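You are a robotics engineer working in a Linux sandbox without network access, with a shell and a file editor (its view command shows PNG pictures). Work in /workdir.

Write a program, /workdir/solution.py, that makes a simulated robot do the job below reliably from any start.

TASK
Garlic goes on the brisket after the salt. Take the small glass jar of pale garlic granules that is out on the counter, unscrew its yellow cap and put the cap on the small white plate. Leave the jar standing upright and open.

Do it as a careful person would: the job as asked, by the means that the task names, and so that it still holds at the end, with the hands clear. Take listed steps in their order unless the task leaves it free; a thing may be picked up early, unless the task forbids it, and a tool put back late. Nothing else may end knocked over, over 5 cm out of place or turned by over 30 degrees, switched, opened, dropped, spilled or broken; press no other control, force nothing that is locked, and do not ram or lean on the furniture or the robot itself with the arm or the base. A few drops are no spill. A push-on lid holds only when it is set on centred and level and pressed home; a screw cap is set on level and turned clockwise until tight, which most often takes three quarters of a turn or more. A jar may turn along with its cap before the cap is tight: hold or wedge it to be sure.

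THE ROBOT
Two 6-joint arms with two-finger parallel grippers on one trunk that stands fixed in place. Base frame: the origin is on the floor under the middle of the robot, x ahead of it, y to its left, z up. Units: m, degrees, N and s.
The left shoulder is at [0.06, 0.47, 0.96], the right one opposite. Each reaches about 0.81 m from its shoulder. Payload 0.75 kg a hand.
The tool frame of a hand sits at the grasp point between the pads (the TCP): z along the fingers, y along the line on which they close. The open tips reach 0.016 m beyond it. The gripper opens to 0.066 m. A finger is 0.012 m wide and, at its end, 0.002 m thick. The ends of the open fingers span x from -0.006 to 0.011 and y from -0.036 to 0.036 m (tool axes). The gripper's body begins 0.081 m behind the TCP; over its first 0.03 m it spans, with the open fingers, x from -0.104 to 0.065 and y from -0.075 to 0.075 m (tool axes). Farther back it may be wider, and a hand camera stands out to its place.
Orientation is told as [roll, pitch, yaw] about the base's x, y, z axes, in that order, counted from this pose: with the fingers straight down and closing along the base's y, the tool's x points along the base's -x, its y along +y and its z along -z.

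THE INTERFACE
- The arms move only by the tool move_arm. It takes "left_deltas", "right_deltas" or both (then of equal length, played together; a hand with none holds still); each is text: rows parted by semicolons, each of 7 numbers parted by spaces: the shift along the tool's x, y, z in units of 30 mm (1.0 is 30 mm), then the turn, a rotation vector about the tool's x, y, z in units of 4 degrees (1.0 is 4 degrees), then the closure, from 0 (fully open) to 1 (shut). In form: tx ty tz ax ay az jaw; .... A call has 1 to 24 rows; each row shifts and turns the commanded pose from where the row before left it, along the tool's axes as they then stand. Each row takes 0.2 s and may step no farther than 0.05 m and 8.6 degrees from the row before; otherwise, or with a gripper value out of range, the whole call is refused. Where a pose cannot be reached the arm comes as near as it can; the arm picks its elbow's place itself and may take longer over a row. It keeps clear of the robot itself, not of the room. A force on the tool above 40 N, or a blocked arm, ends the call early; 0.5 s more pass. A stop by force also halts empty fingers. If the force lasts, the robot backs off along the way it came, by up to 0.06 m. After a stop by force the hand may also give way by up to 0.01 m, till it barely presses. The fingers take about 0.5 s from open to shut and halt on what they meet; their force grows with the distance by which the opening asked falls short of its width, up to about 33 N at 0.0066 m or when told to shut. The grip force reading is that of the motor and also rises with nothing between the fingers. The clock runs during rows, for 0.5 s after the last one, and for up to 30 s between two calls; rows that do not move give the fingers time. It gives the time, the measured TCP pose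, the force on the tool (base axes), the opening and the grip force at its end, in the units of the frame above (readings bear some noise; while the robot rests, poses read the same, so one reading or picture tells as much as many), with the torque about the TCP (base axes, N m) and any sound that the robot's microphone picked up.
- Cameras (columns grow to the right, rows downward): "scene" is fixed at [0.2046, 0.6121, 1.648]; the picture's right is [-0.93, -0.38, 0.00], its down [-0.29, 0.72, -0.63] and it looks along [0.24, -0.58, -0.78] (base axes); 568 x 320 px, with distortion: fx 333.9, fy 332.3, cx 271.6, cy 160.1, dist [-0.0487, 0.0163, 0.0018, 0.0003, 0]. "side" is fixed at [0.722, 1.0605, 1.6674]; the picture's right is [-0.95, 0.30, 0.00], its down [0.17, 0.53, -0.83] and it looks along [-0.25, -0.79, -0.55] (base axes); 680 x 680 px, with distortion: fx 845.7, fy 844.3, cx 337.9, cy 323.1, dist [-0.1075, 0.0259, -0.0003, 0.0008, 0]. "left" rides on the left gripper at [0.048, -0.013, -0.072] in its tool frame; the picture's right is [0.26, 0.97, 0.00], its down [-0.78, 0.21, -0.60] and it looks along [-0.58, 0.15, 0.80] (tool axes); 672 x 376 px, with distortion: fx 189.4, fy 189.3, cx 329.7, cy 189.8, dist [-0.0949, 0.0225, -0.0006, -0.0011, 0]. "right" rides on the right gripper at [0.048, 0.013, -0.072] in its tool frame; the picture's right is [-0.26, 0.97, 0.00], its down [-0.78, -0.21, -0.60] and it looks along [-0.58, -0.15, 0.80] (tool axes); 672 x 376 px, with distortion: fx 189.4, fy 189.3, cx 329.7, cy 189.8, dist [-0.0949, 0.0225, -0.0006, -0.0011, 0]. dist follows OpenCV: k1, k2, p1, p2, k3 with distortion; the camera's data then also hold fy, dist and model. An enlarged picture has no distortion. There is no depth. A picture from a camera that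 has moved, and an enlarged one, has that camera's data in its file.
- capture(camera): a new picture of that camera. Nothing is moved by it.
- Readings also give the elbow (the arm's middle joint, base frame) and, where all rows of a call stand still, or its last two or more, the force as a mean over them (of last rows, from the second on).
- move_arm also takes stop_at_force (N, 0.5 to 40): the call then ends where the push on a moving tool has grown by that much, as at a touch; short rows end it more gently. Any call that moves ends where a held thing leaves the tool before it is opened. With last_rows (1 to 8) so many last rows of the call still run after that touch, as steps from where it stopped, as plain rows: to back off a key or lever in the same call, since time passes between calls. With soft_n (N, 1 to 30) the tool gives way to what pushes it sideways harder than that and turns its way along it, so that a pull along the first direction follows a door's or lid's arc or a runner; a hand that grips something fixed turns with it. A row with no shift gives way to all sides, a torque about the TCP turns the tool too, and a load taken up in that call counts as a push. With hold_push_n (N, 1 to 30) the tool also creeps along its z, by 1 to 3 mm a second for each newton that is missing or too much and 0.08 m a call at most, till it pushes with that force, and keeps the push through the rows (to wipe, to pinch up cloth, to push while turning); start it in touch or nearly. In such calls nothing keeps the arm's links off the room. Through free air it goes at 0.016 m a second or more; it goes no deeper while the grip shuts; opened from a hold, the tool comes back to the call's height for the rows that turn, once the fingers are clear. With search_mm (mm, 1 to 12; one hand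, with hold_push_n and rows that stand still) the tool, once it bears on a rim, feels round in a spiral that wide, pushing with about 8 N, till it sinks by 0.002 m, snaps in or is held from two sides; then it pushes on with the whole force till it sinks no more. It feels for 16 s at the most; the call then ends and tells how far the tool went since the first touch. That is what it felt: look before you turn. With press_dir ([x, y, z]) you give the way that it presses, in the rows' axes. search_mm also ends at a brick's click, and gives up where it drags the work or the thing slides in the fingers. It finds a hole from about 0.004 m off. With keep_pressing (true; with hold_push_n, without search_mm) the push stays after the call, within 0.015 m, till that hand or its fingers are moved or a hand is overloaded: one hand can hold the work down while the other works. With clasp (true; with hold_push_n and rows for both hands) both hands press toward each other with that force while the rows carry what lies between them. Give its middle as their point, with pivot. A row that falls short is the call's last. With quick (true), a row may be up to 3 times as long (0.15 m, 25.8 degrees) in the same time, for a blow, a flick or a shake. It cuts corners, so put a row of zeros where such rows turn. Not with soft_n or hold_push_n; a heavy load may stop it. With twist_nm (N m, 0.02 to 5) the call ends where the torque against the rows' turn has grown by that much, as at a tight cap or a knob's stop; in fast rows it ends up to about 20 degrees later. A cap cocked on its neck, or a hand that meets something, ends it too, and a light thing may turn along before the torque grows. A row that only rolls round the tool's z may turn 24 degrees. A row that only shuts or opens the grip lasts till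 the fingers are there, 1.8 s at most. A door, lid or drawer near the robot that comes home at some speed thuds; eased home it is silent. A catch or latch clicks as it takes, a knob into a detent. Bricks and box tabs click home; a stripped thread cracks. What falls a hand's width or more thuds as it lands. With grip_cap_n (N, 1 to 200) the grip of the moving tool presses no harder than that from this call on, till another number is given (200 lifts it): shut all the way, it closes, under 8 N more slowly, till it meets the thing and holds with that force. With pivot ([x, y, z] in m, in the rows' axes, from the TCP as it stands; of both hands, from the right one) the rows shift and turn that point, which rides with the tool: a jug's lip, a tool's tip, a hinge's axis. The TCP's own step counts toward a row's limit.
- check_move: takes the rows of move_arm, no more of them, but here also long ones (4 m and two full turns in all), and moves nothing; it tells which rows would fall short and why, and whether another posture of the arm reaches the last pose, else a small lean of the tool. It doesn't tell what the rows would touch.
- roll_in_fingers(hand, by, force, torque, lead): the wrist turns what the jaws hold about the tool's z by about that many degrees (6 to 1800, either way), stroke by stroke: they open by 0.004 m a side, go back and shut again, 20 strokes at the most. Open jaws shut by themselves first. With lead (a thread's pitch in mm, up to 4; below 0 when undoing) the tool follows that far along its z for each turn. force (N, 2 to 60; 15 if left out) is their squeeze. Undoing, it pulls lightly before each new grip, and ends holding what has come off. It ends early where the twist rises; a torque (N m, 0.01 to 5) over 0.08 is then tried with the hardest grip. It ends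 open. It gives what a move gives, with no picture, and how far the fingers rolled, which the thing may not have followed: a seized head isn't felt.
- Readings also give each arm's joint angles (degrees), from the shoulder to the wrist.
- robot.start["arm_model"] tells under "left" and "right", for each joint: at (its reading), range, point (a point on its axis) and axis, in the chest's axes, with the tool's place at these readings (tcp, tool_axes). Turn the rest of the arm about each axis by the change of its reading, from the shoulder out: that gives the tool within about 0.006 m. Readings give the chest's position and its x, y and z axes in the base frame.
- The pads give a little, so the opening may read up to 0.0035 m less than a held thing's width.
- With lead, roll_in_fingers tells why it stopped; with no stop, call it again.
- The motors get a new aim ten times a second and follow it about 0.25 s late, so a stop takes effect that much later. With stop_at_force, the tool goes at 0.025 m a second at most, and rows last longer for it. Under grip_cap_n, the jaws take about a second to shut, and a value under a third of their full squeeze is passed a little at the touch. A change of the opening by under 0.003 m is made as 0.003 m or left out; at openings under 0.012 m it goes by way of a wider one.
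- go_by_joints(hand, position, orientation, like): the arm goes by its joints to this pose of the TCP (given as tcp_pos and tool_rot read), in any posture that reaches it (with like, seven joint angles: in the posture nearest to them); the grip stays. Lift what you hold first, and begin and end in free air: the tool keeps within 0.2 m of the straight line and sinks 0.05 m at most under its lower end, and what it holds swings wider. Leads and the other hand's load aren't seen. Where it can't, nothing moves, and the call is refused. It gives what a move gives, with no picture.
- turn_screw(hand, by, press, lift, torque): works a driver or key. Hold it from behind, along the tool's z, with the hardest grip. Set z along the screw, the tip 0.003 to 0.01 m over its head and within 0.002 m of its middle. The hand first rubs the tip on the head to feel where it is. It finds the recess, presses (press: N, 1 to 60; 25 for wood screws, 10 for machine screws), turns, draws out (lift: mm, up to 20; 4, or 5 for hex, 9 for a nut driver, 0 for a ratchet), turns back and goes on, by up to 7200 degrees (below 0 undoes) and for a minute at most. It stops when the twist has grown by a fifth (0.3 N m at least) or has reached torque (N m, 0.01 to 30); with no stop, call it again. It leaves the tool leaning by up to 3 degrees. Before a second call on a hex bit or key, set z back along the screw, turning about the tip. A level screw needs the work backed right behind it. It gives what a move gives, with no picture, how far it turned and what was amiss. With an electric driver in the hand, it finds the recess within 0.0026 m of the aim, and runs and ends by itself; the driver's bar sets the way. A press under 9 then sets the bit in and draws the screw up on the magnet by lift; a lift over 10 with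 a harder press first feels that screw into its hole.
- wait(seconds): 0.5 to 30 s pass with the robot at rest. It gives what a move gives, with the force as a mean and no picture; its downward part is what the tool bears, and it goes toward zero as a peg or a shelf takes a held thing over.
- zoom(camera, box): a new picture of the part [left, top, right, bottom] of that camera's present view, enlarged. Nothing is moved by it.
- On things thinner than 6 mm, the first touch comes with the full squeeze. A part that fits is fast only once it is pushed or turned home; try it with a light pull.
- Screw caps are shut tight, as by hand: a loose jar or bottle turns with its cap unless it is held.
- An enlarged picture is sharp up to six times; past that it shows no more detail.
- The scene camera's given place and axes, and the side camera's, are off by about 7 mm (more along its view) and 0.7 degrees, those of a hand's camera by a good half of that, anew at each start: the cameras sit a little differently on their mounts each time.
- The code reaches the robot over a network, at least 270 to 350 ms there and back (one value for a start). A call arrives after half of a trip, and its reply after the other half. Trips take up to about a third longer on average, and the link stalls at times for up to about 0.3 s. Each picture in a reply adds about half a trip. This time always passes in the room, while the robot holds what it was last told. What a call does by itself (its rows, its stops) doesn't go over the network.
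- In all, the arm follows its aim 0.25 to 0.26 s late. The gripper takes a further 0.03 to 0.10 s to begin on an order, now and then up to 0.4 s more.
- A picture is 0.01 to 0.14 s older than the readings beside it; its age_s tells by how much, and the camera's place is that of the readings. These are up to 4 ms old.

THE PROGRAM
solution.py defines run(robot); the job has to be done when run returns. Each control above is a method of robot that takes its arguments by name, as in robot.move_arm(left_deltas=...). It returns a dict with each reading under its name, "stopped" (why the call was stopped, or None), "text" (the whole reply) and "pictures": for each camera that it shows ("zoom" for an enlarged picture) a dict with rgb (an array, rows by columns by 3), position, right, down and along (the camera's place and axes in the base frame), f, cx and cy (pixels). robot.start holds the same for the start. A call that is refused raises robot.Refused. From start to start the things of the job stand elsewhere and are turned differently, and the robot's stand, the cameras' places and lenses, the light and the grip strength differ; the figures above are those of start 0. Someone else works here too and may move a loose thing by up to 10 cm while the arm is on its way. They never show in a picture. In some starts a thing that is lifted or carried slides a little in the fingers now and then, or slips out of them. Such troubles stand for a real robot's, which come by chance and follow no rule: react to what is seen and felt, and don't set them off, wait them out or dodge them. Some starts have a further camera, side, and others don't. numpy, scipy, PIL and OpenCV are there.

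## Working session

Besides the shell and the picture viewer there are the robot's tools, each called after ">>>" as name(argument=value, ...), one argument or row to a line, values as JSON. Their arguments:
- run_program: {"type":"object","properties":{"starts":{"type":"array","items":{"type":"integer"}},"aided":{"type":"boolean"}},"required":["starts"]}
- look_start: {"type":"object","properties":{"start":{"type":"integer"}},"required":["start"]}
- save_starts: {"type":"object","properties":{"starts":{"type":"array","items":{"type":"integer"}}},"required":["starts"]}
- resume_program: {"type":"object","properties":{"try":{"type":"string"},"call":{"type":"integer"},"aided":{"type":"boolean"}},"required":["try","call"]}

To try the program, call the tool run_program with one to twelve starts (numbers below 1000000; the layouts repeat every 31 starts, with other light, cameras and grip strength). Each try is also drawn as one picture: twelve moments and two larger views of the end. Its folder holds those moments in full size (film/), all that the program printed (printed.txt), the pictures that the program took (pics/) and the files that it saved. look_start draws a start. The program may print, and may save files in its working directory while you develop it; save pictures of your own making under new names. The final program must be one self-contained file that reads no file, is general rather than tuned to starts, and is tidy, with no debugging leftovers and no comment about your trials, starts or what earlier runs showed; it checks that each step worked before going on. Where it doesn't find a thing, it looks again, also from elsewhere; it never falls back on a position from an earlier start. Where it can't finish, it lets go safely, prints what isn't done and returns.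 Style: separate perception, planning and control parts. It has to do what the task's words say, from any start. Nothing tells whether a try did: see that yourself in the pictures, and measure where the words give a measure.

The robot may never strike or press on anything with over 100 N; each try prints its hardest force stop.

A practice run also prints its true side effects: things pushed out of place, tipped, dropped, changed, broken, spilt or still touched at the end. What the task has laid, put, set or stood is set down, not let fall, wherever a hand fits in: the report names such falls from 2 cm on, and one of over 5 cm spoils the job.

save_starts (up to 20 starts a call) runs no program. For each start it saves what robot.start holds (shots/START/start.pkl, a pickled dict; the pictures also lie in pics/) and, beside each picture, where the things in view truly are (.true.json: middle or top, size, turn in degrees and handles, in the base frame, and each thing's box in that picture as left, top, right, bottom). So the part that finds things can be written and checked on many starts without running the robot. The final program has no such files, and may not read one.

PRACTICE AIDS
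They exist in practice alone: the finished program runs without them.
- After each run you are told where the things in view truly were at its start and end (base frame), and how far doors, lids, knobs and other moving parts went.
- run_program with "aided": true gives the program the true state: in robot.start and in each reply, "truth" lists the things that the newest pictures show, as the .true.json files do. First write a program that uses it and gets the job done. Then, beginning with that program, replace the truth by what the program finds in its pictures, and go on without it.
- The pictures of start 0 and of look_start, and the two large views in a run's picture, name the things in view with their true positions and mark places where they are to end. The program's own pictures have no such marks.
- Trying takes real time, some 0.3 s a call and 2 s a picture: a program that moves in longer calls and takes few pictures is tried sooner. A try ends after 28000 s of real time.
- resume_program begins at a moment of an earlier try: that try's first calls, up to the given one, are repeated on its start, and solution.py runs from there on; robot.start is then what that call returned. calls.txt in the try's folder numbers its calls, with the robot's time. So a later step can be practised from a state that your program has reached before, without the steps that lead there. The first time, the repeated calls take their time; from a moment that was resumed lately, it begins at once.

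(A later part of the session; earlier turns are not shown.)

```bash
cd /workdir && sed -n 900,1330p solution.py; ls runs/024_start170
```

```text
                break
            short = FEEL_STEP - (height - self.pose.place[2])
            push = max(push + short, 0.0)
            if push > FEEL_PUSH and short > FEEL_STEP / 2:
                return self.ease_off(push)
        raise Setback(f"the {self.name} hand felt nothing to rest on")

    def ease_off(self, push):
        """Takes a downward push back, but no further than till the hand begins to rise."""
        height = self.pose.place[2]
        for _ in range(3):
            if self.pose.place[2] < height + 0.001:
                eased = shifted(self.pose, (push - 0.003) / 3 * UP)
                self.play(rows_through(self.pose, [eased], self.jaw))

    def view(self):
        return self.rig.view(self.name, self.pose.axes @ self.mount_error)

    def calibrate(self):
        """Places the camera on the hand anew, with one more picture of the open fingers."""
        self.finger_pictures = self.finger_pictures[-4:] + [self.view().rgb]
        self.mount_error = camera_mount_error(self.first_view, self.first_pose, self.gap,
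                                              self.finger_pictures)

    def close_view(self, point, radius):
        """An enlarged view of what lies within a radius of a point."""
        local = self.pose.axes.T @ (point - self.pose.place)
        point = self.first_pose.place + self.first_pose.axes @ (local - self.mount_error)
        view = self.first_view
        half = view.focal[0] * radius / np.linalg.norm(point - view.origin)
        half = np.clip(half, 45, view.size.min() / 2 - 1)
        middle = np.clip(view.project(point), half, view.size - half)
        box = [int(value) for value in (*(middle - half), *(middle + half))]
        picture = self.rig.ask("zoom", camera=self.name, box=box)["pictures"]["zoom"]
        return View(self.name, picture, self.pose.axes @ self.mount_error)

    def jar_view(self, cap):
        return self.close_view(cap.centre - 0.03 * cap.axis, 0.08)

    def find_cap(self, expected, tolerance):
        """The cap on its jar as this hand's camera places it, or None."""
        close = self.jar_view(expected)
        cap = measure_cap(close, expected, tolerance)
        cap = cap or measure_cap(self.view(), expected, tolerance)
        return cap

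    def follow_cap(self, expected, tolerance):
        """As find_cap, where the step can't go on without it."""
        cap = self.find_cap(expected, tolerance)
        if cap is None:
            raise Setback(f"the {self.name} hand's camera lost the cap")
        return cap


# ------------------------------------------------------------------------------------
# The job
# ------------------------------------------------------------------------------------

# The right hand's way to the jar: how far short of the grip, how far over it, and how far
# from its expected place the jar may show there.
APPROACH_STAGES = ((0.13, 0.09, 0.065), (0.08, 0.02, 0.04), (0.04, 0.0, 0.023), (0.0, 0.0, 0.018))
PASSING_HEIGHT = 1.10   # with its TCP this high, the right hand passes over the jar
HOLDER_REST = np.array([0.38, -0.30, 1.07])     # where an imagined jar would be in its grip
CARRY_HEIGHT = 0.012    # just clear of the counter
ASIDE = np.array([0.0, -0.08, 0.0])             # along the counter, away from the plate
STROKE = 64.0           # a wider swing of the left hand would meet the right one
THREAD = 270.0          # a cap takes at least this much turning
PLATE_SWING = 40.0      # turns the left hand's back away from the jar
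ON_PLATE = 0.065        # this near to its middle, a cap lies well within the plate's rim
ROUNDS = 10


class Job:
    """The steps of the job and what is known of its state. The right arm is the holder,
    the left one the opener."""

    def __init__(self, robot):
        self.rig = Rig(robot)
        self.holder, self.opener = Arm(self.rig, "right"), Arm(self.rig, "left")
        self.held = None            # the jar's cap, or its place, in the holder's axes
        self.upright = UP           # the true vertical in the holder's readings
        self.sightings = {}         # the jar's foot as each camera saw it before it was taken
        self.jar = None             # the jar's foot as the opener has seen it
        self.plate = None
        self.turned = 0.0
        self.jar_open = False
        self.jar_upright = True
        self.cap_in_hand = False
        self.cap_by_jar = False     # it has slipped out of the fingers close to the jar
        self.cap_on_plate = False

    # Looking

    def park_opener(self, lookout=LOOKOUTS[0]):
        self.opener.settle(lookout_pose(lookout), 0.02)

    def search(self, find, what):
        """What each camera finds, from the first lookout at which any finds something."""
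        for lookout in LOOKOUTS:
            self.park_opener(lookout)
            if lookout.by_hand:
                views = [self.holder.view(), self.opener.view()]
            else:
                views = self.rig.fixed_views()
            results = {view.camera: find(view) for view in views}
            found = {camera: result for camera, result in results.items() if result is not None}
            if found:
                self.park_opener()
                return found
        raise Setback(f"{what} could not be found")

    def search_plate(self):
        found = self.search(find_plate, "the plate")
        self.plate, _ = max(found.values(), key=lambda sighting: sighting[1])

    def sight_plate(self, view):
        """Updates the plate's place; tells whether the view showed it."""
        found = find_plate(view)
        if found is not None:
            self.plate = found[0]
        return found is not None

    # The jar

    def jar_in_hand(self):
        return cap_at(self.holder.pose, self.held)

    def take_jar(self):
        """Closes in on the jar from the side, looking at each stage, and grips its body."""
        arm = self.holder
        self.sightings = self.search(find_jar, "the jar")
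        cap = cap_over(next(iter(self.sightings.values())), self.upright)
        ahead, axes_seen = approach_for(cap.centre), [self.upright]
        first = side_grip(cap, ahead, *APPROACH_STAGES[0][:2])
        if angle_between(arm.pose.axes[:, 2], -UP) < 35:
            arm.move(within_reach("right", Pose(first.place + 0.07 * UP, hand_axes(-UP, ahead))))
        arm.settle(shifted(first, 0.04 * UP), 0.01)
        arm.calibrate()
        for back, up, tolerance in APPROACH_STAGES:
            arm.settle(side_grip(cap, ahead, back, up), 0.004 + 0.04 * back, 0.012 + 0.1 * back)
            seen = arm.follow_cap(cap, tolerance)
            axes_seen.append(seen.axis)
            cap = Cap(seen.centre, unit(np.median(axes_seen, axis=0)))
        arm.settle(side_grip(cap, ahead), 0.003, 0.01)
        self.held, self.upright = cap_in(arm.pose, cap), cap.axis
        arm.set_jaw(SHUT)
        self.check_grip()

    def check_grip(self):
        """Looks how the jar sits in the holder's fingers."""
        arm = self.holder
        if not arm.holds():
            raise Setback("the jar is not in the fingers")
        self.held = cap_in(arm.pose, arm.follow_cap(self.jar_in_hand(), 0.07))
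        if not (arm.holds(JAR_RADIUS) and sits_well(self.held)):
            raise Setback("the jar has slid in the fingers")

    def bring_jar(self):
        """Carries the jar to where the left hand can open it, and leans it toward that hand."""
        arm = self.holder
        ground = ground_under(self.jar_in_hand())
        jar = on_counter(ground)
        layouts = self.search(lambda view: read_counter(view, jar, self.sightings), "the plate")
        self.plate, edge, _ = max(layouts.values(), key=lambda layout: layout.trust)
        station = plan_station(jar, self.plate, edge)
        if np.linalg.norm(station.foot - jar) > 0.015:
            arm.settle(shifted(arm.pose, CARRY_HEIGHT * UP), 0.005)
            self.check_grip()
            goal = carrying_pose(self.held, ground + station.foot - jar, self.upright, CARRY_HEIGHT)
            arm.move(goal, 0.01)
            self.check_grip()
            arm.touch_down()
        if angle_between(station.axis, UP) > 3:
            self.rest_jar(station.axis)
        self.check_grip()

    def rest_jar(self, axis):
        """Turns the jar, about its foot, to lie along an axis and rests it on the counter."""
        self.holder.move(carrying_pose(self.held, ground_under(self.jar_in_hand()), axis, 0.003))
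        self.holder.touch_down()

    def move_jar_aside(self):
        """Makes room for the left hand to pick up a cap that has fallen beside the jar."""
        ground = ground_under(self.jar_in_hand())
        for place in (ground, ground + ASIDE):
            self.holder.move(carrying_pose(self.held, place, self.upright, CARRY_HEIGHT), 0.01)
        self.jar, self.cap_by_jar = self.jar + ASIDE, False

    def leave_jar(self):
        """Stands the jar upright if it is held, backs the fingers off it and looks at it."""
        arm = self.holder
        if arm.holds():
            if self.cap_by_jar:
                self.move_jar_aside()
            self.rest_jar(self.upright)
        arm.set_jaw(OPEN)
        start, cap = arm.pose, self.jar_in_hand()
        away = -unit(across(start.axes[:, 2], UP))
        for back in (0.02, 0.05):
            arm.move(shifted(start, back * away + 0.2 * back * UP), 0.01)
        self.held = None
        if self.turned:
            self.jar_open = arm.find_cap(cap, 0.04) is None
            self.jar_upright = jar_stands(arm.jar_view(cap), cap) or jar_stands(arm.view(), cap)
        arm.shift(0.04 * away + 0.03 * UP)

    def park_holder(self):
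        """Takes the right hand up and back, out of the left one's way."""
        arm = self.holder
        if arm.pose.place[2] < PASSING_HEIGHT - 0.02:
            arm.shift((PASSING_HEIGHT - arm.pose.place[2]) * UP)
            arm.move(side_grip(cap_over(HOLDER_REST), approach_for(HOLDER_REST)))

    # The cap

    def sight_cap(self):
        """Where the opener sees the cap. While that is hard to reach, the jar is leant more."""
        arm = self.opener
        arm.calibrate()
        for _ in range(4):
            cap, back = self.jar_in_hand(), -self.holder.pose.axes[:, 2]
            arm.settle(shifted(top_grip(cap, back, HOVER + 0.05), 0.08 * inward(cap.centre)), 0.01)
            arm.calibrate()
            seen = arm.follow_cap(cap, 0.08)
            if stretch("left", top_grip(seen, back, HOVER)) < FAR_REACH:
                return seen
            self.rest_jar(leaning(cap.centre, 7, cap.axis))
            self.check_grip()
        raise Setback("the cap is out of the left hand's reach")

    def unscrew(self):
        """Comes down on the cap and turns it, gripping anew for each stroke, till it lifts."""
        arm = self.opener
        first = self.sight_cap()
        back = -self.holder.pose.axes[:, 2]
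        arm.settle(top_grip(first, back, HOVER + 0.005), 0.005)
        cap = arm.follow_cap(first, 0.03)
        axis = unit(first.axis + cap.axis)
        back = turn(axis, -STROKE / 2) @ back
        self.jar = on_counter(foot_of(Cap(cap.centre, axis)))
        for _ in range(9):
            arm.set_jaw(AJAR)
            arm.settle(top_grip(Cap(cap.centre, axis), back), 0.005, 0.01)
            cap = arm.follow_cap(Cap(cap.centre, axis), 0.02)
            arm.settle(top_grip(Cap(cap.centre, axis), back), 0.003, 0.01)
            self.stroke()
            if self.turned > THREAD and self.cap_lifts(axis):
                return
        raise Setback("the cap does not come off")

    def stroke(self):
        """Grips the cap and turns it counter-clockwise."""
        arm = self.opener
        arm.set_jaw(SHUT)
        if not arm.holds(CAP_RADIUS):
            raise Setback("the fingers missed the cap")
        start = arm.pose
        middle, axis = start.place + start.axes @ CAP_IN_HAND, -start.axes[:, 2]
        stopped = arm.move(shifted(turned(start, turn(axis, STROKE), middle), 0.001 * axis))
        self.turned += angle_between(start.axes[:, 0], arm.pose.axes[:, 0])
        if stopped or not (arm.holds(CAP_RADIUS) and self.holder.holds(JAR_RADIUS)):
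            raise Setback(f"a stroke went wrong ({stopped or 'a grip was lost'})")

    def cap_lifts(self, axis):
        """Pulls lightly on the cap; if it comes, lifts it clear of the jar's neck."""
        arm = self.opener

        def apart():
            return (arm.pose.place - self.holder.pose.place) @ axis

        before = apart()
        for _ in range(2):
            stopped = arm.shift(0.008 * axis)
            if stopped or not arm.holds():
                break
            if apart() - before > 0.006:
                self.jar_open = self.cap_in_hand = True
                self.carry_cap(shifted(arm.pose, (HOVER + before - apart()) * axis), 0.005, 0.01)
                way = 0.05 * unit(across(self.plate - arm.pose.place, UP)) + 0.01 * UP
                self.carry_cap(within_reach("left", shifted(arm.pose, way)), 0.02)
                return True
        return False

    def check_cap(self):
        if not self.opener.holds():
            self.cap_in_hand = False
            self.cap_by_jar = np.linalg.norm(on_counter(self.opener.pose.place) - self.jar) < 0.11
            raise Setback("the cap is not in the fingers")

    def carry_cap(self, goal, within, step=0.03):
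        """Moves the left hand to a pose and feels whether the cap has come along."""
        self.opener.move(goal, step)
        self.check_cap()
        self.opener.settle(goal, within, step)
        self.check_cap()

    def bring_cap(self):
        """Carries the cap over the plate, till two looks in a row agree on where that is."""
        for up in (0.1, 0.05, 0.05, 0.05):
            plate = self.plate
            self.carry_cap(viewing_pose(spot_on(plate), PLATE_SWING, up), 0.01)
            if not self.sight_plate(self.opener.view()):
                self.search_plate()
            elif up < 0.1 and np.linalg.norm(self.plate - plate) < 0.03:
                return
        raise Setback("the plate could not be made out")

    def lay_cap(self):
        """Lowers the cap till the plate bears it, and lets go."""
        arm = self.opener
        self.carry_cap(low_grip(spot_on(self.plate), PLATE_SWING, 0.02), 0.005, 0.015)
        arm.touch_down()
        self.check_cap()
        self.cap_in_hand = False
        arm.set_jaw(AJAR)

    def look_at_loose_cap(self, cap, within):
        view = self.opener.view()
        seen = find_loose_cap(view, cap, within)
        if seen is None:
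            raise Setback("the left hand's camera lost the cap")
        return seen

    def locate_cap(self):
        """Where the cap lies that was let go: looks on the plate first, then everywhere."""
        arm = self.opener
        arm.settle(viewing_pose(spot_on(self.plate), PLATE_SWING, 0.12), 0.02)
        view = arm.view()
        if not self.sight_plate(view):
            self.search_plate()
            raise Setback("the plate is not where it was")
        cap = find_loose_cap(view, self.plate, PLATE_RADIUS)
        if cap is None:
            found = self.search(lambda view: find_loose_cap(view, self.jar, 0.45), "the cap")
            cap = next(iter(found.values()))
            arm.settle(viewing_pose(cap, 0.0, 0.15), 0.01)
            cap = self.look_at_loose_cap(cap, 0.08)
        return cap

    def fetch_cap(self, cap):
        """Picks the cap up from where it has come to lie."""
        arm = self.opener
        for back in (0.12, 0.04, 0.012):
            grip = picking_grip(surface_at(cap, self.plate), self.jar)
            if grip is None:
                raise Setback("the left hand can't get at the cap")
            arm.settle(within_reach("left", drawn_back(grip, back)), 0.005, 0.01 + 0.15 * back)
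            if back > HOVER:
                cap = self.look_at_loose_cap(cap, 0.025 + 0.3 * back)
        arm.move(grip, 0.01)
        arm.set_jaw(SHUT)
        self.cap_in_hand = True
        self.check_cap()
        self.carry_cap(within_reach("left", drawn_back(arm.pose, 0.12)), 0.01)

    def withdraw_opener(self):
        """Draws the left hand back along its fingers, then toward its shoulder. It lets go
        of a cap that is still on the jar."""
        arm = self.opener
        if arm.jaw == SHUT and not self.cap_in_hand:
            arm.set_jaw(AJAR)
        if arm.pose.place[2] < COUNTER_Z + CAP_HEIGHT + 0.06:
            arm.move(within_reach("left", drawn_back(arm.pose, HOVER)), 0.01)
            away = 0.07 * inward(arm.pose.place) + 0.06 * UP
            arm.move(within_reach("left", shifted(arm.pose, away)))
        if arm.jaw == AJAR:
            arm.set_jaw(OPEN)

    # The whole

    def clear_hands(self):
        """Takes both hands off the jar and leaves it standing."""
        self.withdraw_opener()
        if self.held is not None:
            self.leave_jar()
        self.park_holder()

    def advance(self):
        """Goes on with the job from whatever state it is in."""
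        self.clear_hands()
        if not self.jar_open:
            self.take_jar()
            self.bring_jar()
            self.unscrew()
        elif not self.cap_in_hand:
            cap = self.locate_cap()
            self.cap_on_plate = np.linalg.norm(cap - self.plate) < ON_PLATE
            if self.cap_on_plate:
                return
            self.fetch_cap(cap)
        self.bring_cap()
        self.lay_cap()

    def give_up_cap(self):
        """Sets down a cap that is still held, where the plate was last seen."""
        if self.cap_in_hand:
            self.lay_cap()
            self.withdraw_opener()

    def shortfalls(self):
        """What is not done."""
        checks = ((self.jar_open, "the jar is not open"),
                  (self.jar_upright, "the jar was not seen standing upright"),
                  (self.cap_on_plate, "the cap was not seen on the plate"))
        return [text for passed, text in checks if not passed]


def attempt(step):
    """Runs a step and reports what stops it: a failed check, or a fit that breaks down."""
    try:
        step()
    except (Setback, ValueError) as setback:
        print("Setback:", setback)


def run(robot):
    """Does the job, taking it up again after each setback, and ends with the hands clear."""
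    job = Job(robot)
    for _ in range(ROUNDS):
        attempt(job.advance)
        if job.cap_on_plate:
            break
    for step in (job.clear_hands, job.give_up_cap, job.park_opener):
        attempt(step)
    if job.shortfalls():
        print("Not done:", "; ".join(job.shortfalls()))
    else:
        print("Done: the jar stands open and its cap lies on the plate.")
calls.txt
film
film.png
pics
printed.txt
solution.py
```

View /workdir/runs/024_start170/film.png

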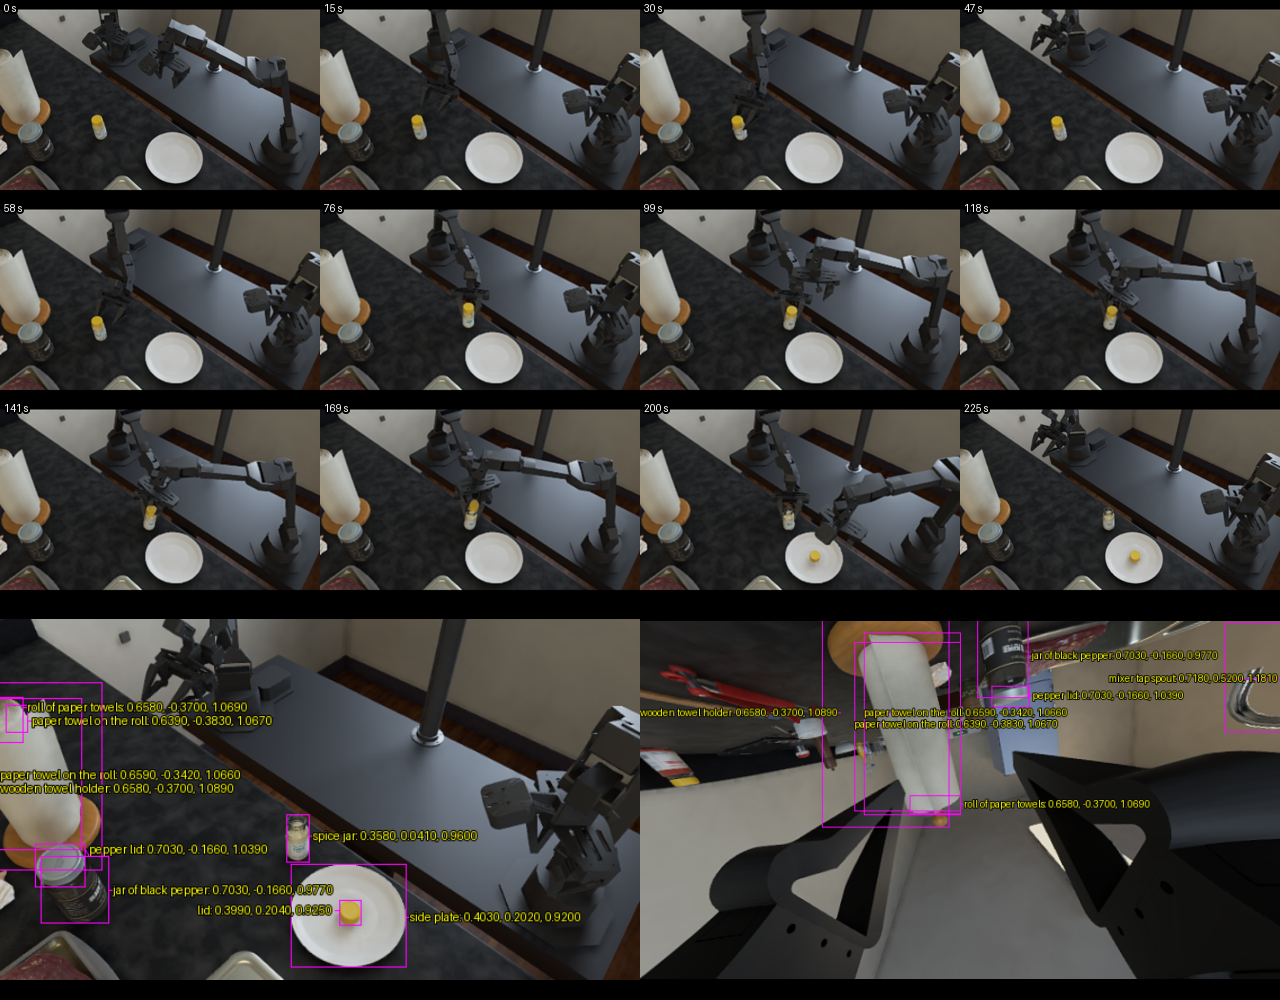

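```bash
cd /workdir && cmp solution.py runs/024_start170/solution.py && echo same; for d in runs/024_*; do echo "$d: $(tr '\n' '|' < $d/printed.txt)"; done
```

```text
same
runs/024_start164: Done: the jar stands open and its cap lies on the plate.|
runs/024_start165: Done: the jar stands open and its cap lies on the plate.|
runs/024_start166: Done: the jar stands open and its cap lies on the plate.|
runs/024_start167: Setback: the jar has slid in the fingers|Done: the jar stands open and its cap lies on the plate.|
runs/024_start168: Done: the jar stands open and its cap lies on the plate.|
runs/024_start169: Done: the jar stands open and its cap lies on the plate.|
runs/024_start170: Setback: the jar has slid in the fingers|Done: the jar stands open and its cap lies on the plate.|
runs/024_start171: Setback: the jar has slid in the fingers|Done: the jar stands open and its cap lies on the plate.|
runs/024_start172: Done: the jar stands open and its cap lies on the plate.|
runs/024_start173: Done: the jar stands open and its cap lies on the plate.|
runs/024_start174: Done: the jar stands open and its cap lies on the plate.|
runs/024_start175: Done: the jar stands open and its cap lies on the plate.|
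```

>>> run_program(
  starts=[176,177,178,179,180,181,182,183,184,185,186,187],
)

```text
start 176: the program ran to its end; ended at 176 s after 118 calls; force stops 0; side effects: none; picture: runs/025_start176/film.png
truly, at the start (base frame, m): spice jar middle [0.443, 0.01, 0.96], turned 88.0 degrees; side plate middle [0.481, 0.208, 0.92], turned 17.0 degrees; lid middle [0.443, 0.01, 1.004], turned 88.0 degrees
truly, at the end (base frame, m): spice jar middle [0.405, 0.063, 0.96], turned 92.0 degrees; side plate middle [0.481, 0.208, 0.92], turned 17.0 degrees; paper towel on the roll middle [0.689, -0.433, 1.067], its own corners [[0.756, -0.449, 0.93], [0.757, -0.448, 1.201], [0.698, -0.365, 1.204], [0.703, -0.364, 0.933]], 3% lying open; paper towel on the roll middle [0.709, -0.393, 1.066], its own corners [[0.633, -0.429, 0.93], [0.613, -0.408, 1.2], [0.757, -0.448, 1.201], [0.757, -0.449, 0.93]], 5% lying open; roll of paper towels middle [0.708, -0.42, 1.069], turned -90.0 degrees; lid middle [0.485, 0.206, 0.925], turned 169.0 degrees; wooden towel holder middle [0.708, -0.42, 1.089], turned -65.0 degrees; pepper lid middle [0.752, -0.216, 1.039], turned -125.0 degrees; jar of black pepper middle [0.752, -0.216, 0.977], turned -125.0 degrees; tap lever middle [0.69, 0.53, 0.98], turned to -0.0 degrees (shut 0.0, open 40.0)
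truly, parts that move: tap lever turns from 0 (shut) to 40 (open) degrees: -0 at the start, -0 to -0 on the way, -0 at the end; mixer tap spout turns from 0 (shut) to 60 (open) degrees: 0 at the start, 0 to 0 on the way, 0 at the end
Done: the jar stands open and its cap lies on the plate.

start 177: the program ran to its end; ended at 169 s after 111 calls; force stops 0; side effects: none; picture: runs/025_start177/film.png
truly, at the start (base frame, m): spice jar middle [0.523, -0.032, 0.96], turned 117.0 degrees; side plate middle [0.407, 0.275, 0.92], turned -98.0 degrees; lid middle [0.523, -0.032, 1.004], turned 117.0 degrees
truly, at the end (base frame, m): spice jar middle [0.407, 0.103, 0.96], turned 138.0 degrees; side plate middle [0.408, 0.269, 0.92], turned -98.0 degrees; paper towel on the roll middle [0.639, -0.383, 1.067], its own corners [[0.706, -0.399, 0.93], [0.707, -0.398, 1.201], [0.648, -0.315, 1.204], [0.653, -0.314, 0.933]], 3% lying open; paper towel on the roll middle [0.659, -0.342, 1.066], its own corners [[0.583, -0.379, 0.93], [0.563, -0.358, 1.2], [0.707, -0.398, 1.201], [0.707, -0.398, 0.93]], 5% lying open; roll of paper towels middle [0.658, -0.37, 1.069], turned -90.0 degrees; lid middle [0.399, 0.26, 0.925], turned -153.0 degrees; wooden towel holder middle [0.658, -0.37, 1.089], turned -65.0 degrees; pepper lid middle [0.703, -0.166, 1.039], turned -125.0 degrees; jar of black pepper middle [0.703, -0.166, 0.977], turned -125.0 degrees; tap lever middle [0.64, 0.58, 0.98], turned to -0.0 degrees (shut 0.0, open 40.0); mixer tap spout middle [0.718, 0.52, 1.181], turned to 0.0 degrees (shut 0.0, open 60.0); bottle of dish soap middle [0.622, 0.68, 1.017], turned 80.0 degrees
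truly, parts that move: tap lever turns from 0 (shut) to 40 (open) degrees: -0 at the start, -0 to -0 on the way, -0 at the end; mixer tap spout turns from 0 (shut) to 60 (open) degrees: 0 at the start, 0 to 0 on the way, 0 at the end
Done: the jar stands open and its cap lies on the plate.

start 178: the program ran to its end; ended at 183 s after 123 calls; force stops 0; side effects: none; picture: runs/025_start178/film.png
truly, at the start (base frame, m): spice jar middle [0.473, -0.06, 0.96], turned -74.0 degrees; side plate middle [0.43, 0.194, 0.92], turned 97.0 degrees; lid middle [0.473, -0.06, 1.004], turned -74.0 degrees
truly, at the end (base frame, m): spice jar middle [0.355, 0.046, 0.96], turned -60.0 degrees; side plate middle [0.43, 0.194, 0.92], turned 97.0 degrees; paper towel on the roll middle [0.639, -0.383, 1.067], its own corners [[0.706, -0.399, 0.93], [0.707, -0.398, 1.201], [0.648, -0.315, 1.204], [0.653, -0.314, 0.933]], 3% lying open; paper towel on the roll middle [0.659, -0.343, 1.066], its own corners [[0.583, -0.379, 0.93], [0.563, -0.358, 1.2], [0.707, -0.398, 1.201], [0.707, -0.399, 0.93]], 5% lying open; roll of paper towels middle [0.658, -0.37, 1.069], turned -90.0 degrees; wooden towel holder middle [0.658, -0.37, 1.089], turned -65.0 degrees; lid middle [0.433, 0.197, 0.925], turned 18.0 degrees; pepper lid middle [0.702, -0.166, 1.039], turned -125.0 degrees; jar of black pepper middle [0.702, -0.166, 0.977], turned -125.0 degrees; cap of the dish soap middle [0.622, 0.68, 1.117], turned 80.0 degrees; tap lever middle [0.64, 0.58, 0.98], turned to -0.0 degrees (shut 0.0, open 40.0); mixer tap spout middle [0.718, 0.52, 1.181], turned to 0.0 degrees (shut 0.0, open 60.0); bottle of dish soap middle [0.622, 0.68, 1.017], turned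 80.0 degrees
truly, parts that move: tap lever turns from 0 (shut) to 40 (open) degrees: -0 at the start, -0 to -0 on the way, -0 at the end; mixer tap spout turns from 0 (shut) to 60 (open) degrees: 0 at the start, 0 to 0 on the way, 0 at the end
Done: the jar stands open and its cap lies on the plate.

start 179: the program ran to its end; ended at 180 s after 117 calls; force stops 0; side effects: none; picture: runs/025_start179/film.png
truly, at the start (base frame, m): spice jar middle [0.456, 0.005, 0.96], turned 170.0 degrees; side plate middle [0.457, 0.205, 0.92], turned -137.0 degrees; lid middle [0.456, 0.005, 1.004], turned 170.0 degrees
truly, at the end (base frame, m): spice jar middle [0.41, 0.042, 0.96], turned 172.0 degrees; side plate middle [0.457, 0.205, 0.92], turned -137.0 degrees; paper towel on the roll middle [0.689, -0.383, 1.067], its own corners [[0.756, -0.399, 0.93], [0.757, -0.398, 1.201], [0.698, -0.315, 1.204], [0.703, -0.314, 0.933]], 3% lying open; paper towel on the roll middle [0.709, -0.343, 1.066], its own corners [[0.633, -0.379, 0.93], [0.613, -0.358, 1.2], [0.757, -0.398, 1.201], [0.757, -0.399, 0.93]], 5% lying open; roll of paper towels middle [0.708, -0.37, 1.069], turned -90.0 degrees; lid middle [0.452, 0.21, 0.925], turned -108.0 degrees; wooden towel holder middle [0.708, -0.37, 1.089], turned -65.0 degrees; pepper lid middle [0.752, -0.166, 1.039], turned -125.0 degrees; jar of black pepper middle [0.752, -0.166, 0.977], turned -125.0 degrees
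truly, parts that move: tap lever turns from 0 (shut) to 40 (open) degrees: -0 at the start, -0 to -0 on the way, -0 at the end
Done: the jar stands open and its cap lies on the plate.

start 180: the program ran to its end; ended at 178 s after 121 calls; force stops 0; side effects: none; picture: runs/025_start180/film.png
truly, at the start (base frame, m): spice jar middle [0.49, -0.099, 0.96], turned 2.0 degrees; side plate middle [0.42, 0.258, 0.92], turned -77.0 degrees; lid middle [0.49, -0.099, 1.004], turned 2.0 degrees; tap lever middle [0.69, 0.58, 0.98], turned to -0.0 degrees (shut 0.0, open 40.0); cap of the dish soap middle [0.672, 0.68, 1.117], turned 80.0 degrees; bottle of dish soap middle [0.672, 0.68, 1.017], turned 80.0 degrees; mixer tap spout middle [0.768, 0.52, 1.181], turned to 0.0 degrees (shut 0.0, open 60.0); paper towel on the roll middle [0.689, -0.383, 1.067], its own corners [[0.756, -0.399, 0.93], [0.757, -0.398, 1.201], [0.698, -0.315, 1.204], [0.703, -0.314, 0.933]], 3% lying open; paper towel on the roll middle [0.709, -0.343, 1.066], its own corners [[0.633, -0.379, 0.93], [0.613, -0.358, 1.2], [0.757, -0.398, 1.201], [0.757, -0.399, 0.93]], 5% lying open; roll of paper towels middle [0.708, -0.37, 1.069], turned -90.0 degrees
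truly, at the end (base frame, m): spice jar middle [0.411, 0.095, 0.96], turned 22.0 degrees; side plate middle [0.42, 0.258, 0.92], turned -76.0 degrees; paper towel on the roll middle [0.689, -0.383, 1.067], its own corners [[0.756, -0.399, 0.93], [0.757, -0.398, 1.201], [0.698, -0.315, 1.204], [0.703, -0.314, 0.933]], 3% lying open; lid middle [0.423, 0.252, 0.925], turned 95.0 degrees; paper towel on the roll middle [0.709, -0.343, 1.066], its own corners [[0.633, -0.379, 0.93], [0.613, -0.358, 1.2], [0.757, -0.398, 1.201], [0.757, -0.399, 0.93]], 5% lying open; roll of paper towels middle [0.708, -0.37, 1.069], turned -90.0 degrees; wooden towel holder middle [0.708, -0.37, 1.089], turned -65.0 degrees; pepper lid middle [0.752, -0.166, 1.039], turned -125.0 degrees; jar of black pepper middle [0.752, -0.166, 0.977], turned -125.0 degrees
truly, parts that move: tap lever turns from 0 (shut) to 40 (open) degrees: -0 at the start, -0 to -0 on the way, -0 at the end; mixer tap spout turns from 0 (shut) to 60 (open) degrees: 0 at the start, 0 to 0 on the way, 0 at the end
Done: the jar stands open and its cap lies on the plate.

start 181: the program ran to its end; ended at 173 s after 116 calls; force stops 0; side effects: none; picture: runs/025_start181/film.png
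truly, at the start (base frame, m): spice jar middle [0.439, -0.055, 0.96], turned -149.0 degrees; side plate middle [0.429, 0.168, 0.92], turned 154.0 degrees; lid middle [0.439, -0.055, 1.004], turned -149.0 degrees
truly, at the end (base frame, m): spice jar middle [0.405, 0.003, 0.96], turned -141.0 degrees; side plate middle [0.429, 0.168, 0.92], turned 154.0 degrees; paper towel on the roll middle [0.689, -0.483, 1.067], its own corners [[0.756, -0.499, 0.93], [0.757, -0.498, 1.201], [0.698, -0.415, 1.204], [0.703, -0.414, 0.933]], 3% lying open; paper towel on the roll middle [0.708, -0.443, 1.066], its own corners [[0.633, -0.479, 0.93], [0.613, -0.458, 1.2], [0.757, -0.498, 1.201], [0.757, -0.499, 0.93]], 5% lying open; lid middle [0.429, 0.168, 0.925], turned -74.0 degrees; roll of paper towels middle [0.708, -0.47, 1.069], turned -90.0 degrees; pepper lid middle [0.752, -0.266, 1.039], turned -125.0 degrees; cap of the dish soap middle [0.672, 0.58, 1.117], turned 80.0 degrees; jar of black pepper middle [0.752, -0.266, 0.977], turned -125.0 degrees; wooden towel holder middle [0.708, -0.47, 1.089], turned -65.0 degrees; tap lever middle [0.69, 0.48, 0.98], turned to -0.0 degrees (shut 0.0, open 40.0); bottle of dish soap middle [0.672, 0.58, 1.017], turned 80.0 degrees
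truly, parts that move: tap lever turns from 0 (shut) to 40 (open) degrees: -0 at the start, -0 to -0 on the way, -0 at the end
Done: the jar stands open and its cap lies on the plate.

start 182: the program ran to its end; ended at 172 s after 117 calls; force stops 0; side effects: none; picture: runs/025_start182/film.png
truly, at the start (base frame, m): spice jar middle [0.461, -0.05, 0.96], turned -13.0 degrees; side plate middle [0.428, 0.174, 0.92], turned -162.0 degrees; lid middle [0.461, -0.05, 1.004], turned -13.0 degrees
truly, at the end (base frame, m): spice jar middle [0.408, 0.005, 0.96], turned -9.0 degrees; side plate middle [0.428, 0.174, 0.92], turned -162.0 degrees; paper towel on the roll middle [0.689, -0.433, 1.067], its own corners [[0.756, -0.449, 0.93], [0.757, -0.448, 1.201], [0.698, -0.365, 1.204], [0.703, -0.364, 0.933]], 3% lying open; paper towel on the roll middle [0.709, -0.393, 1.066], its own corners [[0.633, -0.429, 0.93], [0.613, -0.408, 1.2], [0.757, -0.448, 1.201], [0.757, -0.449, 0.93]], 5% lying open; roll of paper towels middle [0.708, -0.42, 1.069], turned -90.0 degrees; lid middle [0.432, 0.172, 0.925], turned 70.0 degrees; wooden towel holder middle [0.708, -0.42, 1.089], turned -65.0 degrees; pepper lid middle [0.752, -0.216, 1.039], turned -125.0 degrees; jar of black pepper middle [0.752, -0.216, 0.977], turned -125.0 degrees; cap of the dish soap middle [0.672, 0.63, 1.117], turned 80.0 degrees; tap lever middle [0.69, 0.53, 0.98], turned to -0.0 degrees (shut 0.0, open 40.0)
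truly, parts that move: tap lever turns from 0 (shut) to 40 (open) degrees: -0 at the start, -0 to -0 on the way, -0 at the end
Done: the jar stands open and its cap lies on the plate.

start 183: the program ran to its end; ended at 171 s after 107 calls; force stops 0; side effects: none; picture: runs/025_start183/film.png
truly, at the start (base frame, m): spice jar middle [0.441, -0.023, 0.96], turned 36.0 degrees; side plate middle [0.415, 0.209, 0.92], turned -107.0 degrees; lid middle [0.441, -0.023, 1.004], turned 36.0 degrees
truly, at the end (base frame, m): spice jar middle [0.355, 0.052, 0.96], turned 52.0 degrees; side plate middle [0.415, 0.209, 0.92], turned -107.0 degrees; paper towel on the roll middle [0.639, -0.433, 1.067], its own corners [[0.706, -0.449, 0.93], [0.707, -0.448, 1.201], [0.648, -0.365, 1.204], [0.653, -0.364, 0.933]], 3% lying open; paper towel on the roll middle [0.659, -0.393, 1.066], its own corners [[0.583, -0.429, 0.93], [0.563, -0.408, 1.2], [0.707, -0.448, 1.201], [0.707, -0.449, 0.93]], 5% lying open; roll of paper towels middle [0.658, -0.42, 1.069], turned -90.0 degrees; lid middle [0.42, 0.212, 0.925], turned 124.0 degrees; pepper lid middle [0.702, -0.216, 1.039], turned -125.0 degrees; wooden towel holder middle [0.658, -0.42, 1.089], turned -65.0 degrees; jar of black pepper middle [0.702, -0.216, 0.977], turned -125.0 degrees; tap lever middle [0.64, 0.53, 0.98], turned to -0.0 degrees (shut 0.0, open 40.0); bottle of dish soap middle [0.622, 0.63, 1.017], turned 80.0 degrees; mixer tap spout middle [0.718, 0.47, 1.181], turned to 0.0 degrees (shut 0.0, open 60.0)
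truly, parts that move: tap lever turns from 0 (shut) to 40 (open) degrees: -0 at the start, -0 to -0 on the way, -0 at the end; mixer tap spout turns from 0 (shut) to 60 (open) degrees: 0 at the start, 0 to 0 on the way, 0 at the end
Done: the jar stands open and its cap lies on the plate.

start 184: the program ran to its end; ended at 176 s after 119 calls; force stops 0; side effects: none; picture: runs/025_start184/film.png
truly, at the start (base frame, m): spice jar middle [0.413, -0.207, 0.96], turned -154.0 degrees; side plate middle [0.364, -0.001, 0.92], turned 89.0 degrees; lid middle [0.413, -0.207, 1.004], turned -154.0 degrees; paper towel on the roll middle [0.639, -0.483, 1.067], its own corners [[0.706, -0.499, 0.93], [0.707, -0.498, 1.201], [0.648, -0.415, 1.204], [0.653, -0.414, 0.933]], 3% lying open; cap of the dish soap middle [0.622, 0.58, 1.117], turned 80.0 degrees; roll of paper towels middle [0.658, -0.47, 1.069], turned -90.0 degrees; paper towel on the roll middle [0.659, -0.442, 1.066], its own corners [[0.583, -0.479, 0.93], [0.563, -0.458, 1.2], [0.707, -0.498, 1.201], [0.707, -0.498, 0.93]], 5% lying open; bottle of dish soap middle [0.622, 0.58, 1.017], turned 80.0 degrees; tap lever middle [0.64, 0.48, 0.98], turned to -0.0 degrees (shut 0.0, open 40.0); wooden towel holder middle [0.658, -0.47, 1.089], turned -65.0 degrees; mixer tap spout middle [0.718, 0.42, 1.181], turned to 0.0 degrees (shut 0.0, open 60.0); pepper lid middle [0.703, -0.266, 1.039], turned -125.0 degrees
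truly, at the end (base frame, m): spice jar middle [0.355, -0.167, 0.96], turned -143.0 degrees; side plate middle [0.364, -0.001, 0.92], turned 89.0 degrees; paper towel on the roll middle [0.659, -0.442, 1.066], its own corners [[0.583, -0.479, 0.93], [0.563, -0.458, 1.2], [0.707, -0.498, 1.201], [0.707, -0.498, 0.93]], 5% lying open; paper towel on the roll middle [0.639, -0.483, 1.067], its own corners [[0.706, -0.499, 0.93], [0.707, -0.498, 1.201], [0.648, -0.415, 1.204], [0.653, -0.414, 0.933]], 3% lying open; roll of paper towels middle [0.658, -0.47, 1.069], turned -90.0 degrees; pepper lid middle [0.703, -0.266, 1.039], turned -125.0 degrees; jar of black pepper middle [0.703, -0.266, 0.977], turned -125.0 degrees; cap of the dish soap middle [0.622, 0.58, 1.117], turned 80.0 degrees; wooden towel holder middle [0.658, -0.47, 1.089], turned -65.0 degrees; lid middle [0.351, 0.016, 0.925], turned -80.0 degrees; tap lever middle [0.64, 0.48, 0.98], turned to -0.0 degrees (shut 0.0, open 40.0); bottle of dish soap middle [0.622, 0.58, 1.017], turned 80.0 degrees; mixer tap spout middle [0.718, 0.42, 1.181], turned to 0.0 degrees (shut 0.0, open 60.0)
truly, parts that move: tap lever turns from 0 (shut) to 40 (open) degrees: -0 at the start, -0 to -0 on the way, -0 at the end; mixer tap spout turns from 0 (shut) to 60 (open) degrees: 0 at the start, 0 to 0 on the way, 0 at the end
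Done: the jar stands open and its cap lies on the plate.

start 185: the program ran to its end; ended at 183 s after 126 calls; force stops 0; side effects: none; picture: runs/025_start185/film.png
truly, at the start (base frame, m): spice jar middle [0.425, -0.087, 0.96], turned 62.0 degrees; side plate middle [0.396, 0.168, 0.92], turned -86.0 degrees; lid middle [0.425, -0.087, 1.004], turned 62.0 degrees; paper towel on the roll middle [0.658, -0.443, 1.066], its own corners [[0.583, -0.479, 0.93], [0.563, -0.458, 1.2], [0.707, -0.498, 1.201], [0.707, -0.499, 0.93]], 5% lying open; paper towel on the roll middle [0.639, -0.483, 1.067], its own corners [[0.706, -0.499, 0.93], [0.707, -0.498, 1.201], [0.648, -0.415, 1.204], [0.653, -0.414, 0.933]], 3% lying open; pepper lid middle [0.702, -0.266, 1.039], turned -125.0 degrees; jar of black pepper middle [0.702, -0.266, 0.977], turned -125.0 degrees; wooden towel holder middle [0.658, -0.47, 1.089], turned -65.0 degrees
truly, at the end (base frame, m): spice jar middle [0.362, 0.014, 0.96], turned 77.0 degrees; side plate middle [0.396, 0.168, 0.92], turned -86.0 degrees; paper towel on the roll middle [0.658, -0.443, 1.066], its own corners [[0.583, -0.479, 0.93], [0.563, -0.458, 1.2], [0.707, -0.498, 1.201], [0.707, -0.499, 0.93]], 5% lying open; paper towel on the roll middle [0.639, -0.483, 1.067], its own corners [[0.706, -0.499, 0.93], [0.707, -0.498, 1.201], [0.648, -0.415, 1.204], [0.653, -0.414, 0.933]], 3% lying open; roll of paper towels middle [0.658, -0.47, 1.069], turned -90.0 degrees; pepper lid middle [0.702, -0.266, 1.039], turned -125.0 degrees; jar of black pepper middle [0.702, -0.266, 0.977], turned -125.0 degrees; wooden towel holder middle [0.658, -0.47, 1.089], turned -65.0 degrees; lid middle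 [0.395, 0.163, 0.925], turned 152.0 degrees; tap lever middle [0.64, 0.48, 0.98], turned to -0.0 degrees (shut 0.0, open 40.0); bottle of dish soap middle [0.622, 0.58, 1.017], turned 80.0 degrees; mixer tap spout middle [0.718, 0.42, 1.181], turned to 0.0 degrees (shut 0.0, open 60.0)
truly, parts that move: tap lever turns from 0 (shut) to 40 (open) degrees: -0 at the start, -0 to -0 on the way, -0 at the end; mixer tap spout turns from 0 (shut) to 60 (open) degrees: 0 at the start, 0 to 0 on the way, 0 at the end
Done: the jar stands open and its cap lies on the plate.

start 186: the program ran to its end; ended at 185 s after 124 calls; force stops 0; side effects: none; picture: runs/025_start186/film.png
truly, at the start (base frame, m): spice jar middle [0.526, 0.032, 0.96], turned -147.0 degrees; side plate middle [0.492, 0.312, 0.92], turned -8.0 degrees; lid middle [0.526, 0.032, 1.004], turned -147.0 degrees
truly, at the end (base frame, m): spice jar middle [0.461, 0.151, 0.96], turned -133.0 degrees; side plate middle [0.492, 0.312, 0.92], turned -8.0 degrees; paper towel on the roll middle [0.689, -0.383, 1.067], its own corners [[0.756, -0.399, 0.93], [0.757, -0.398, 1.201], [0.698, -0.315, 1.204], [0.703, -0.314, 0.933]], 3% lying open; lid middle [0.494, 0.315, 0.925], turned -42.0 degrees; paper towel on the roll middle [0.709, -0.343, 1.066], its own corners [[0.633, -0.379, 0.93], [0.613, -0.358, 1.2], [0.757, -0.398, 1.201], [0.757, -0.399, 0.93]], 5% lying open; roll of paper towels middle [0.708, -0.37, 1.069], turned -90.0 degrees; wooden towel holder middle [0.708, -0.37, 1.089], turned -65.0 degrees; pepper lid middle [0.752, -0.166, 1.039], turned -125.0 degrees; jar of black pepper middle [0.752, -0.166, 0.977], turned -125.0 degrees
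truly, parts that move: tap lever turns from 0 (shut) to 40 (open) degrees: -0 at the start, -0 to -0 on the way, -0 at the end; mixer tap spout turns from 0 (shut) to 60 (open) degrees: 0 at the start, 0 to 0 on the way, 0 at the end
Done: the jar stands open and its cap lies on the plate.

start 187: the program ran to its end; ended at 173 s after 113 calls; force stops 0; side effects: none; picture: runs/025_start187/film.png
truly, at the start (base frame, m): spice jar middle [0.478, 0.038, 0.96], turned 61.0 degrees; side plate middle [0.473, 0.223, 0.92], turned -108.0 degrees; lid middle [0.478, 0.038, 1.004], turned 61.0 degrees; pepper lid middle [0.702, -0.166, 1.039], turned -125.0 degrees
truly, at the end (base frame, m): spice jar middle [0.363, 0.086, 0.96], turned 81.0 degrees; side plate middle [0.473, 0.223, 0.92], turned -108.0 degrees; paper towel on the roll middle [0.639, -0.383, 1.067], its own corners [[0.706, -0.399, 0.93], [0.707, -0.398, 1.201], [0.648, -0.315, 1.204], [0.653, -0.314, 0.933]], 3% lying open; paper towel on the roll middle [0.659, -0.343, 1.066], its own corners [[0.583, -0.379, 0.93], [0.563, -0.358, 1.2], [0.707, -0.398, 1.201], [0.707, -0.399, 0.93]], 5% lying open; roll of paper towels middle [0.658, -0.37, 1.069], turned -90.0 degrees; wooden towel holder middle [0.658, -0.37, 1.089], turned -65.0 degrees; lid middle [0.467, 0.221, 0.925], turned 148.0 degrees; pepper lid middle [0.702, -0.166, 1.039], turned -125.0 degrees; jar of black pepper middle [0.702, -0.166, 0.977], turned -125.0 degrees; tap lever middle [0.64, 0.58, 0.98], turned to -0.0 degrees (shut 0.0, open 40.0); mixer tap spout middle [0.718, 0.52, 1.181], turned to 0.0 degrees (shut 0.0, open 60.0); bottle of dish soap middle [0.622, 0.68, 1.017], turned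 80.0 degrees
truly, parts that move: tap lever turns from 0 (shut) to 40 (open) degrees: -0 at the start, -0 to -0 on the way, -0 at the end; mixer tap spout turns from 0 (shut) to 60 (open) degrees: 0 at the start, 0 to 0 on the way, 0 at the end
Done: the jar stands open and its cap lies on the plate.
```

```bash
cd /workdir && ls runs/025_start176/film | tr '\n' ' ' && python - <<'E'
import glob
from PIL import Image, ImageDraw
ims=[]
for d in sorted(glob.glob('runs/025_start*')):
    fs=sorted(f for f in glob.glob(d+'/film/*') if f.endswith(('.png','.jpg')))
    cand=[f for f in fs if 'end' not in f.split('/')[-1]] or fs
    im=Image.open(cand[-1]).convert('RGB'); im=im.resize((520,int(520*im.height/im.width)))
    ImageDraw.Draw(im).text((4,4),d[-3:]+' '+cand[-1].split('/')[-1],fill=(255,0,0))
    ims.append(im)
h=max(i.height for i in ims)
M=Image.new('RGB',(520*3,h*4))
for k,i in enumerate(ims): M.paste(i,(520*(k%3),h*(k//3)))
M.save('/tmp/ends_025.png'); print(M.size)
E
cmp solution.py runs/025_start187/solution.py && echo same
```

```text
00_0s.png 01_9s.png 02_26s.png 03_38s.png 04_58s.png 05_71s.png 06_92s.png 07_105s.png 08_126s.png 09_140s.png 10_164s.png 11_176s.png (1560, 1300)
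same
```

View /tmp/ends_025.png

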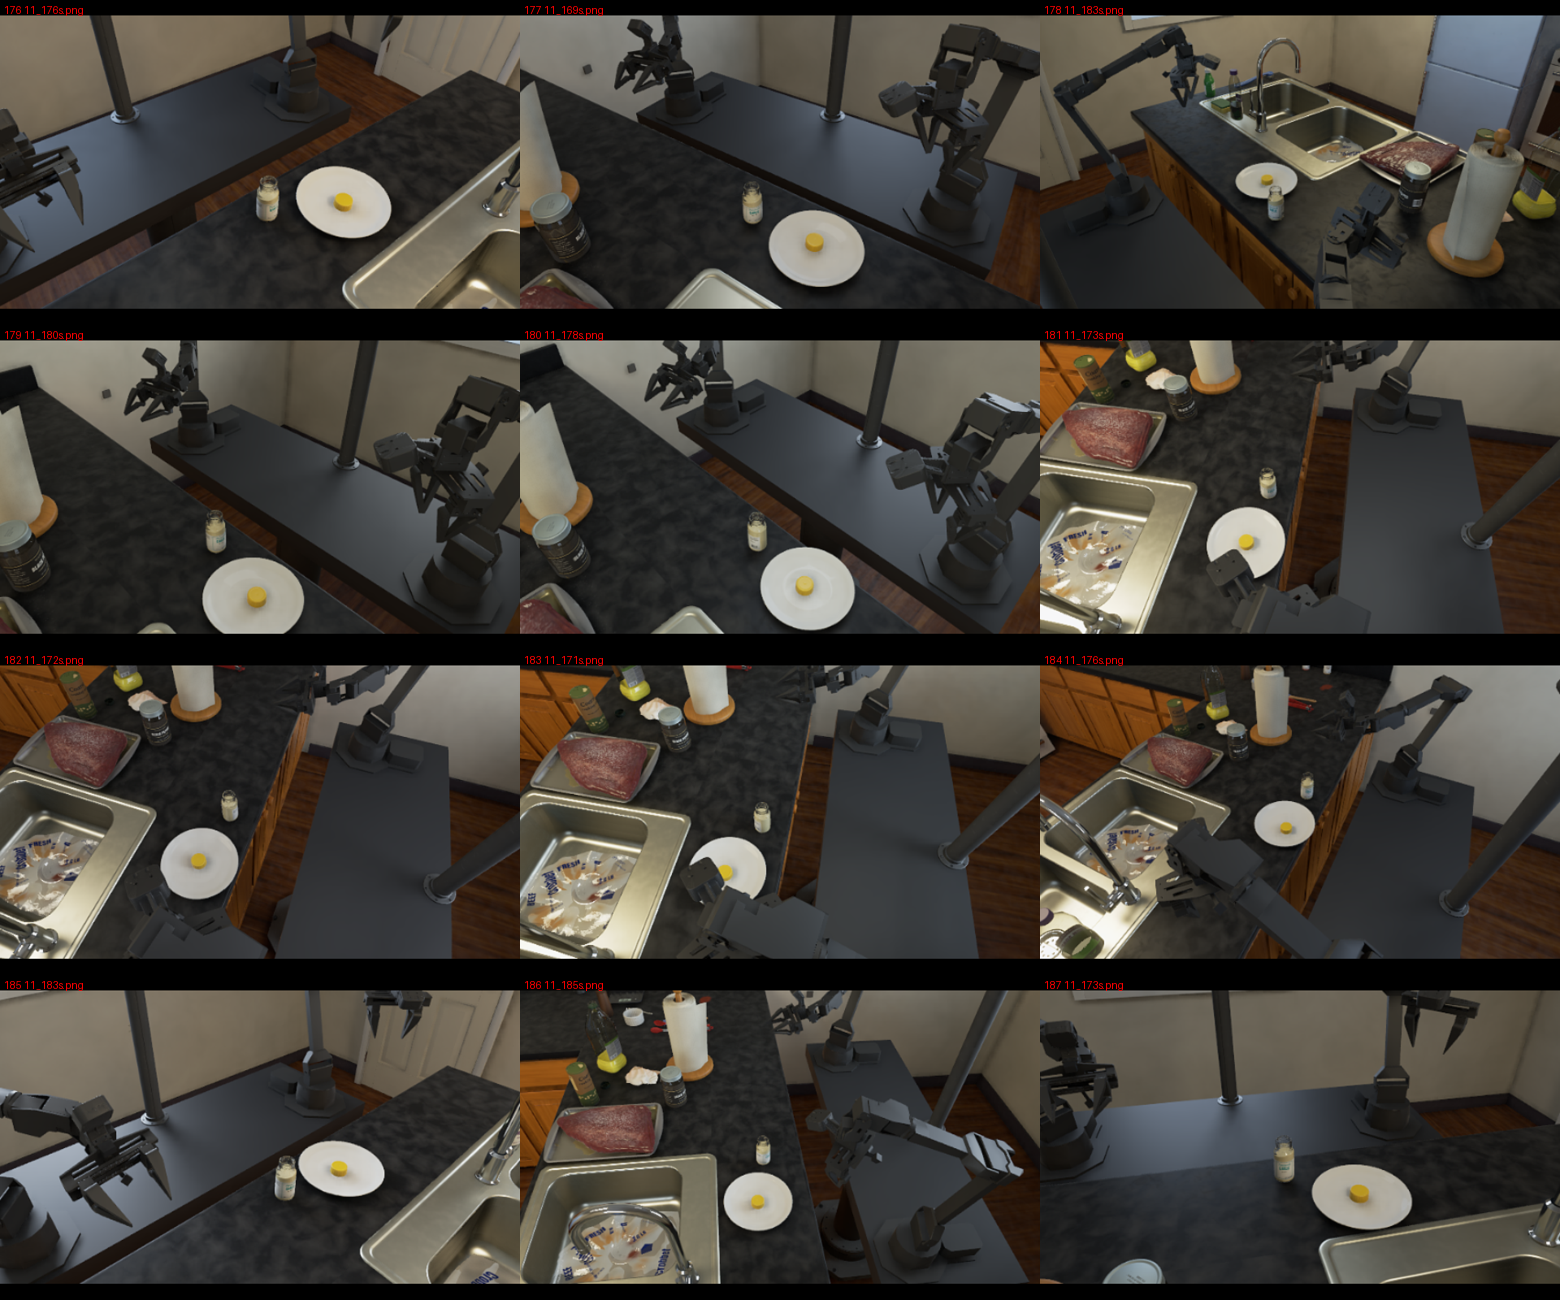

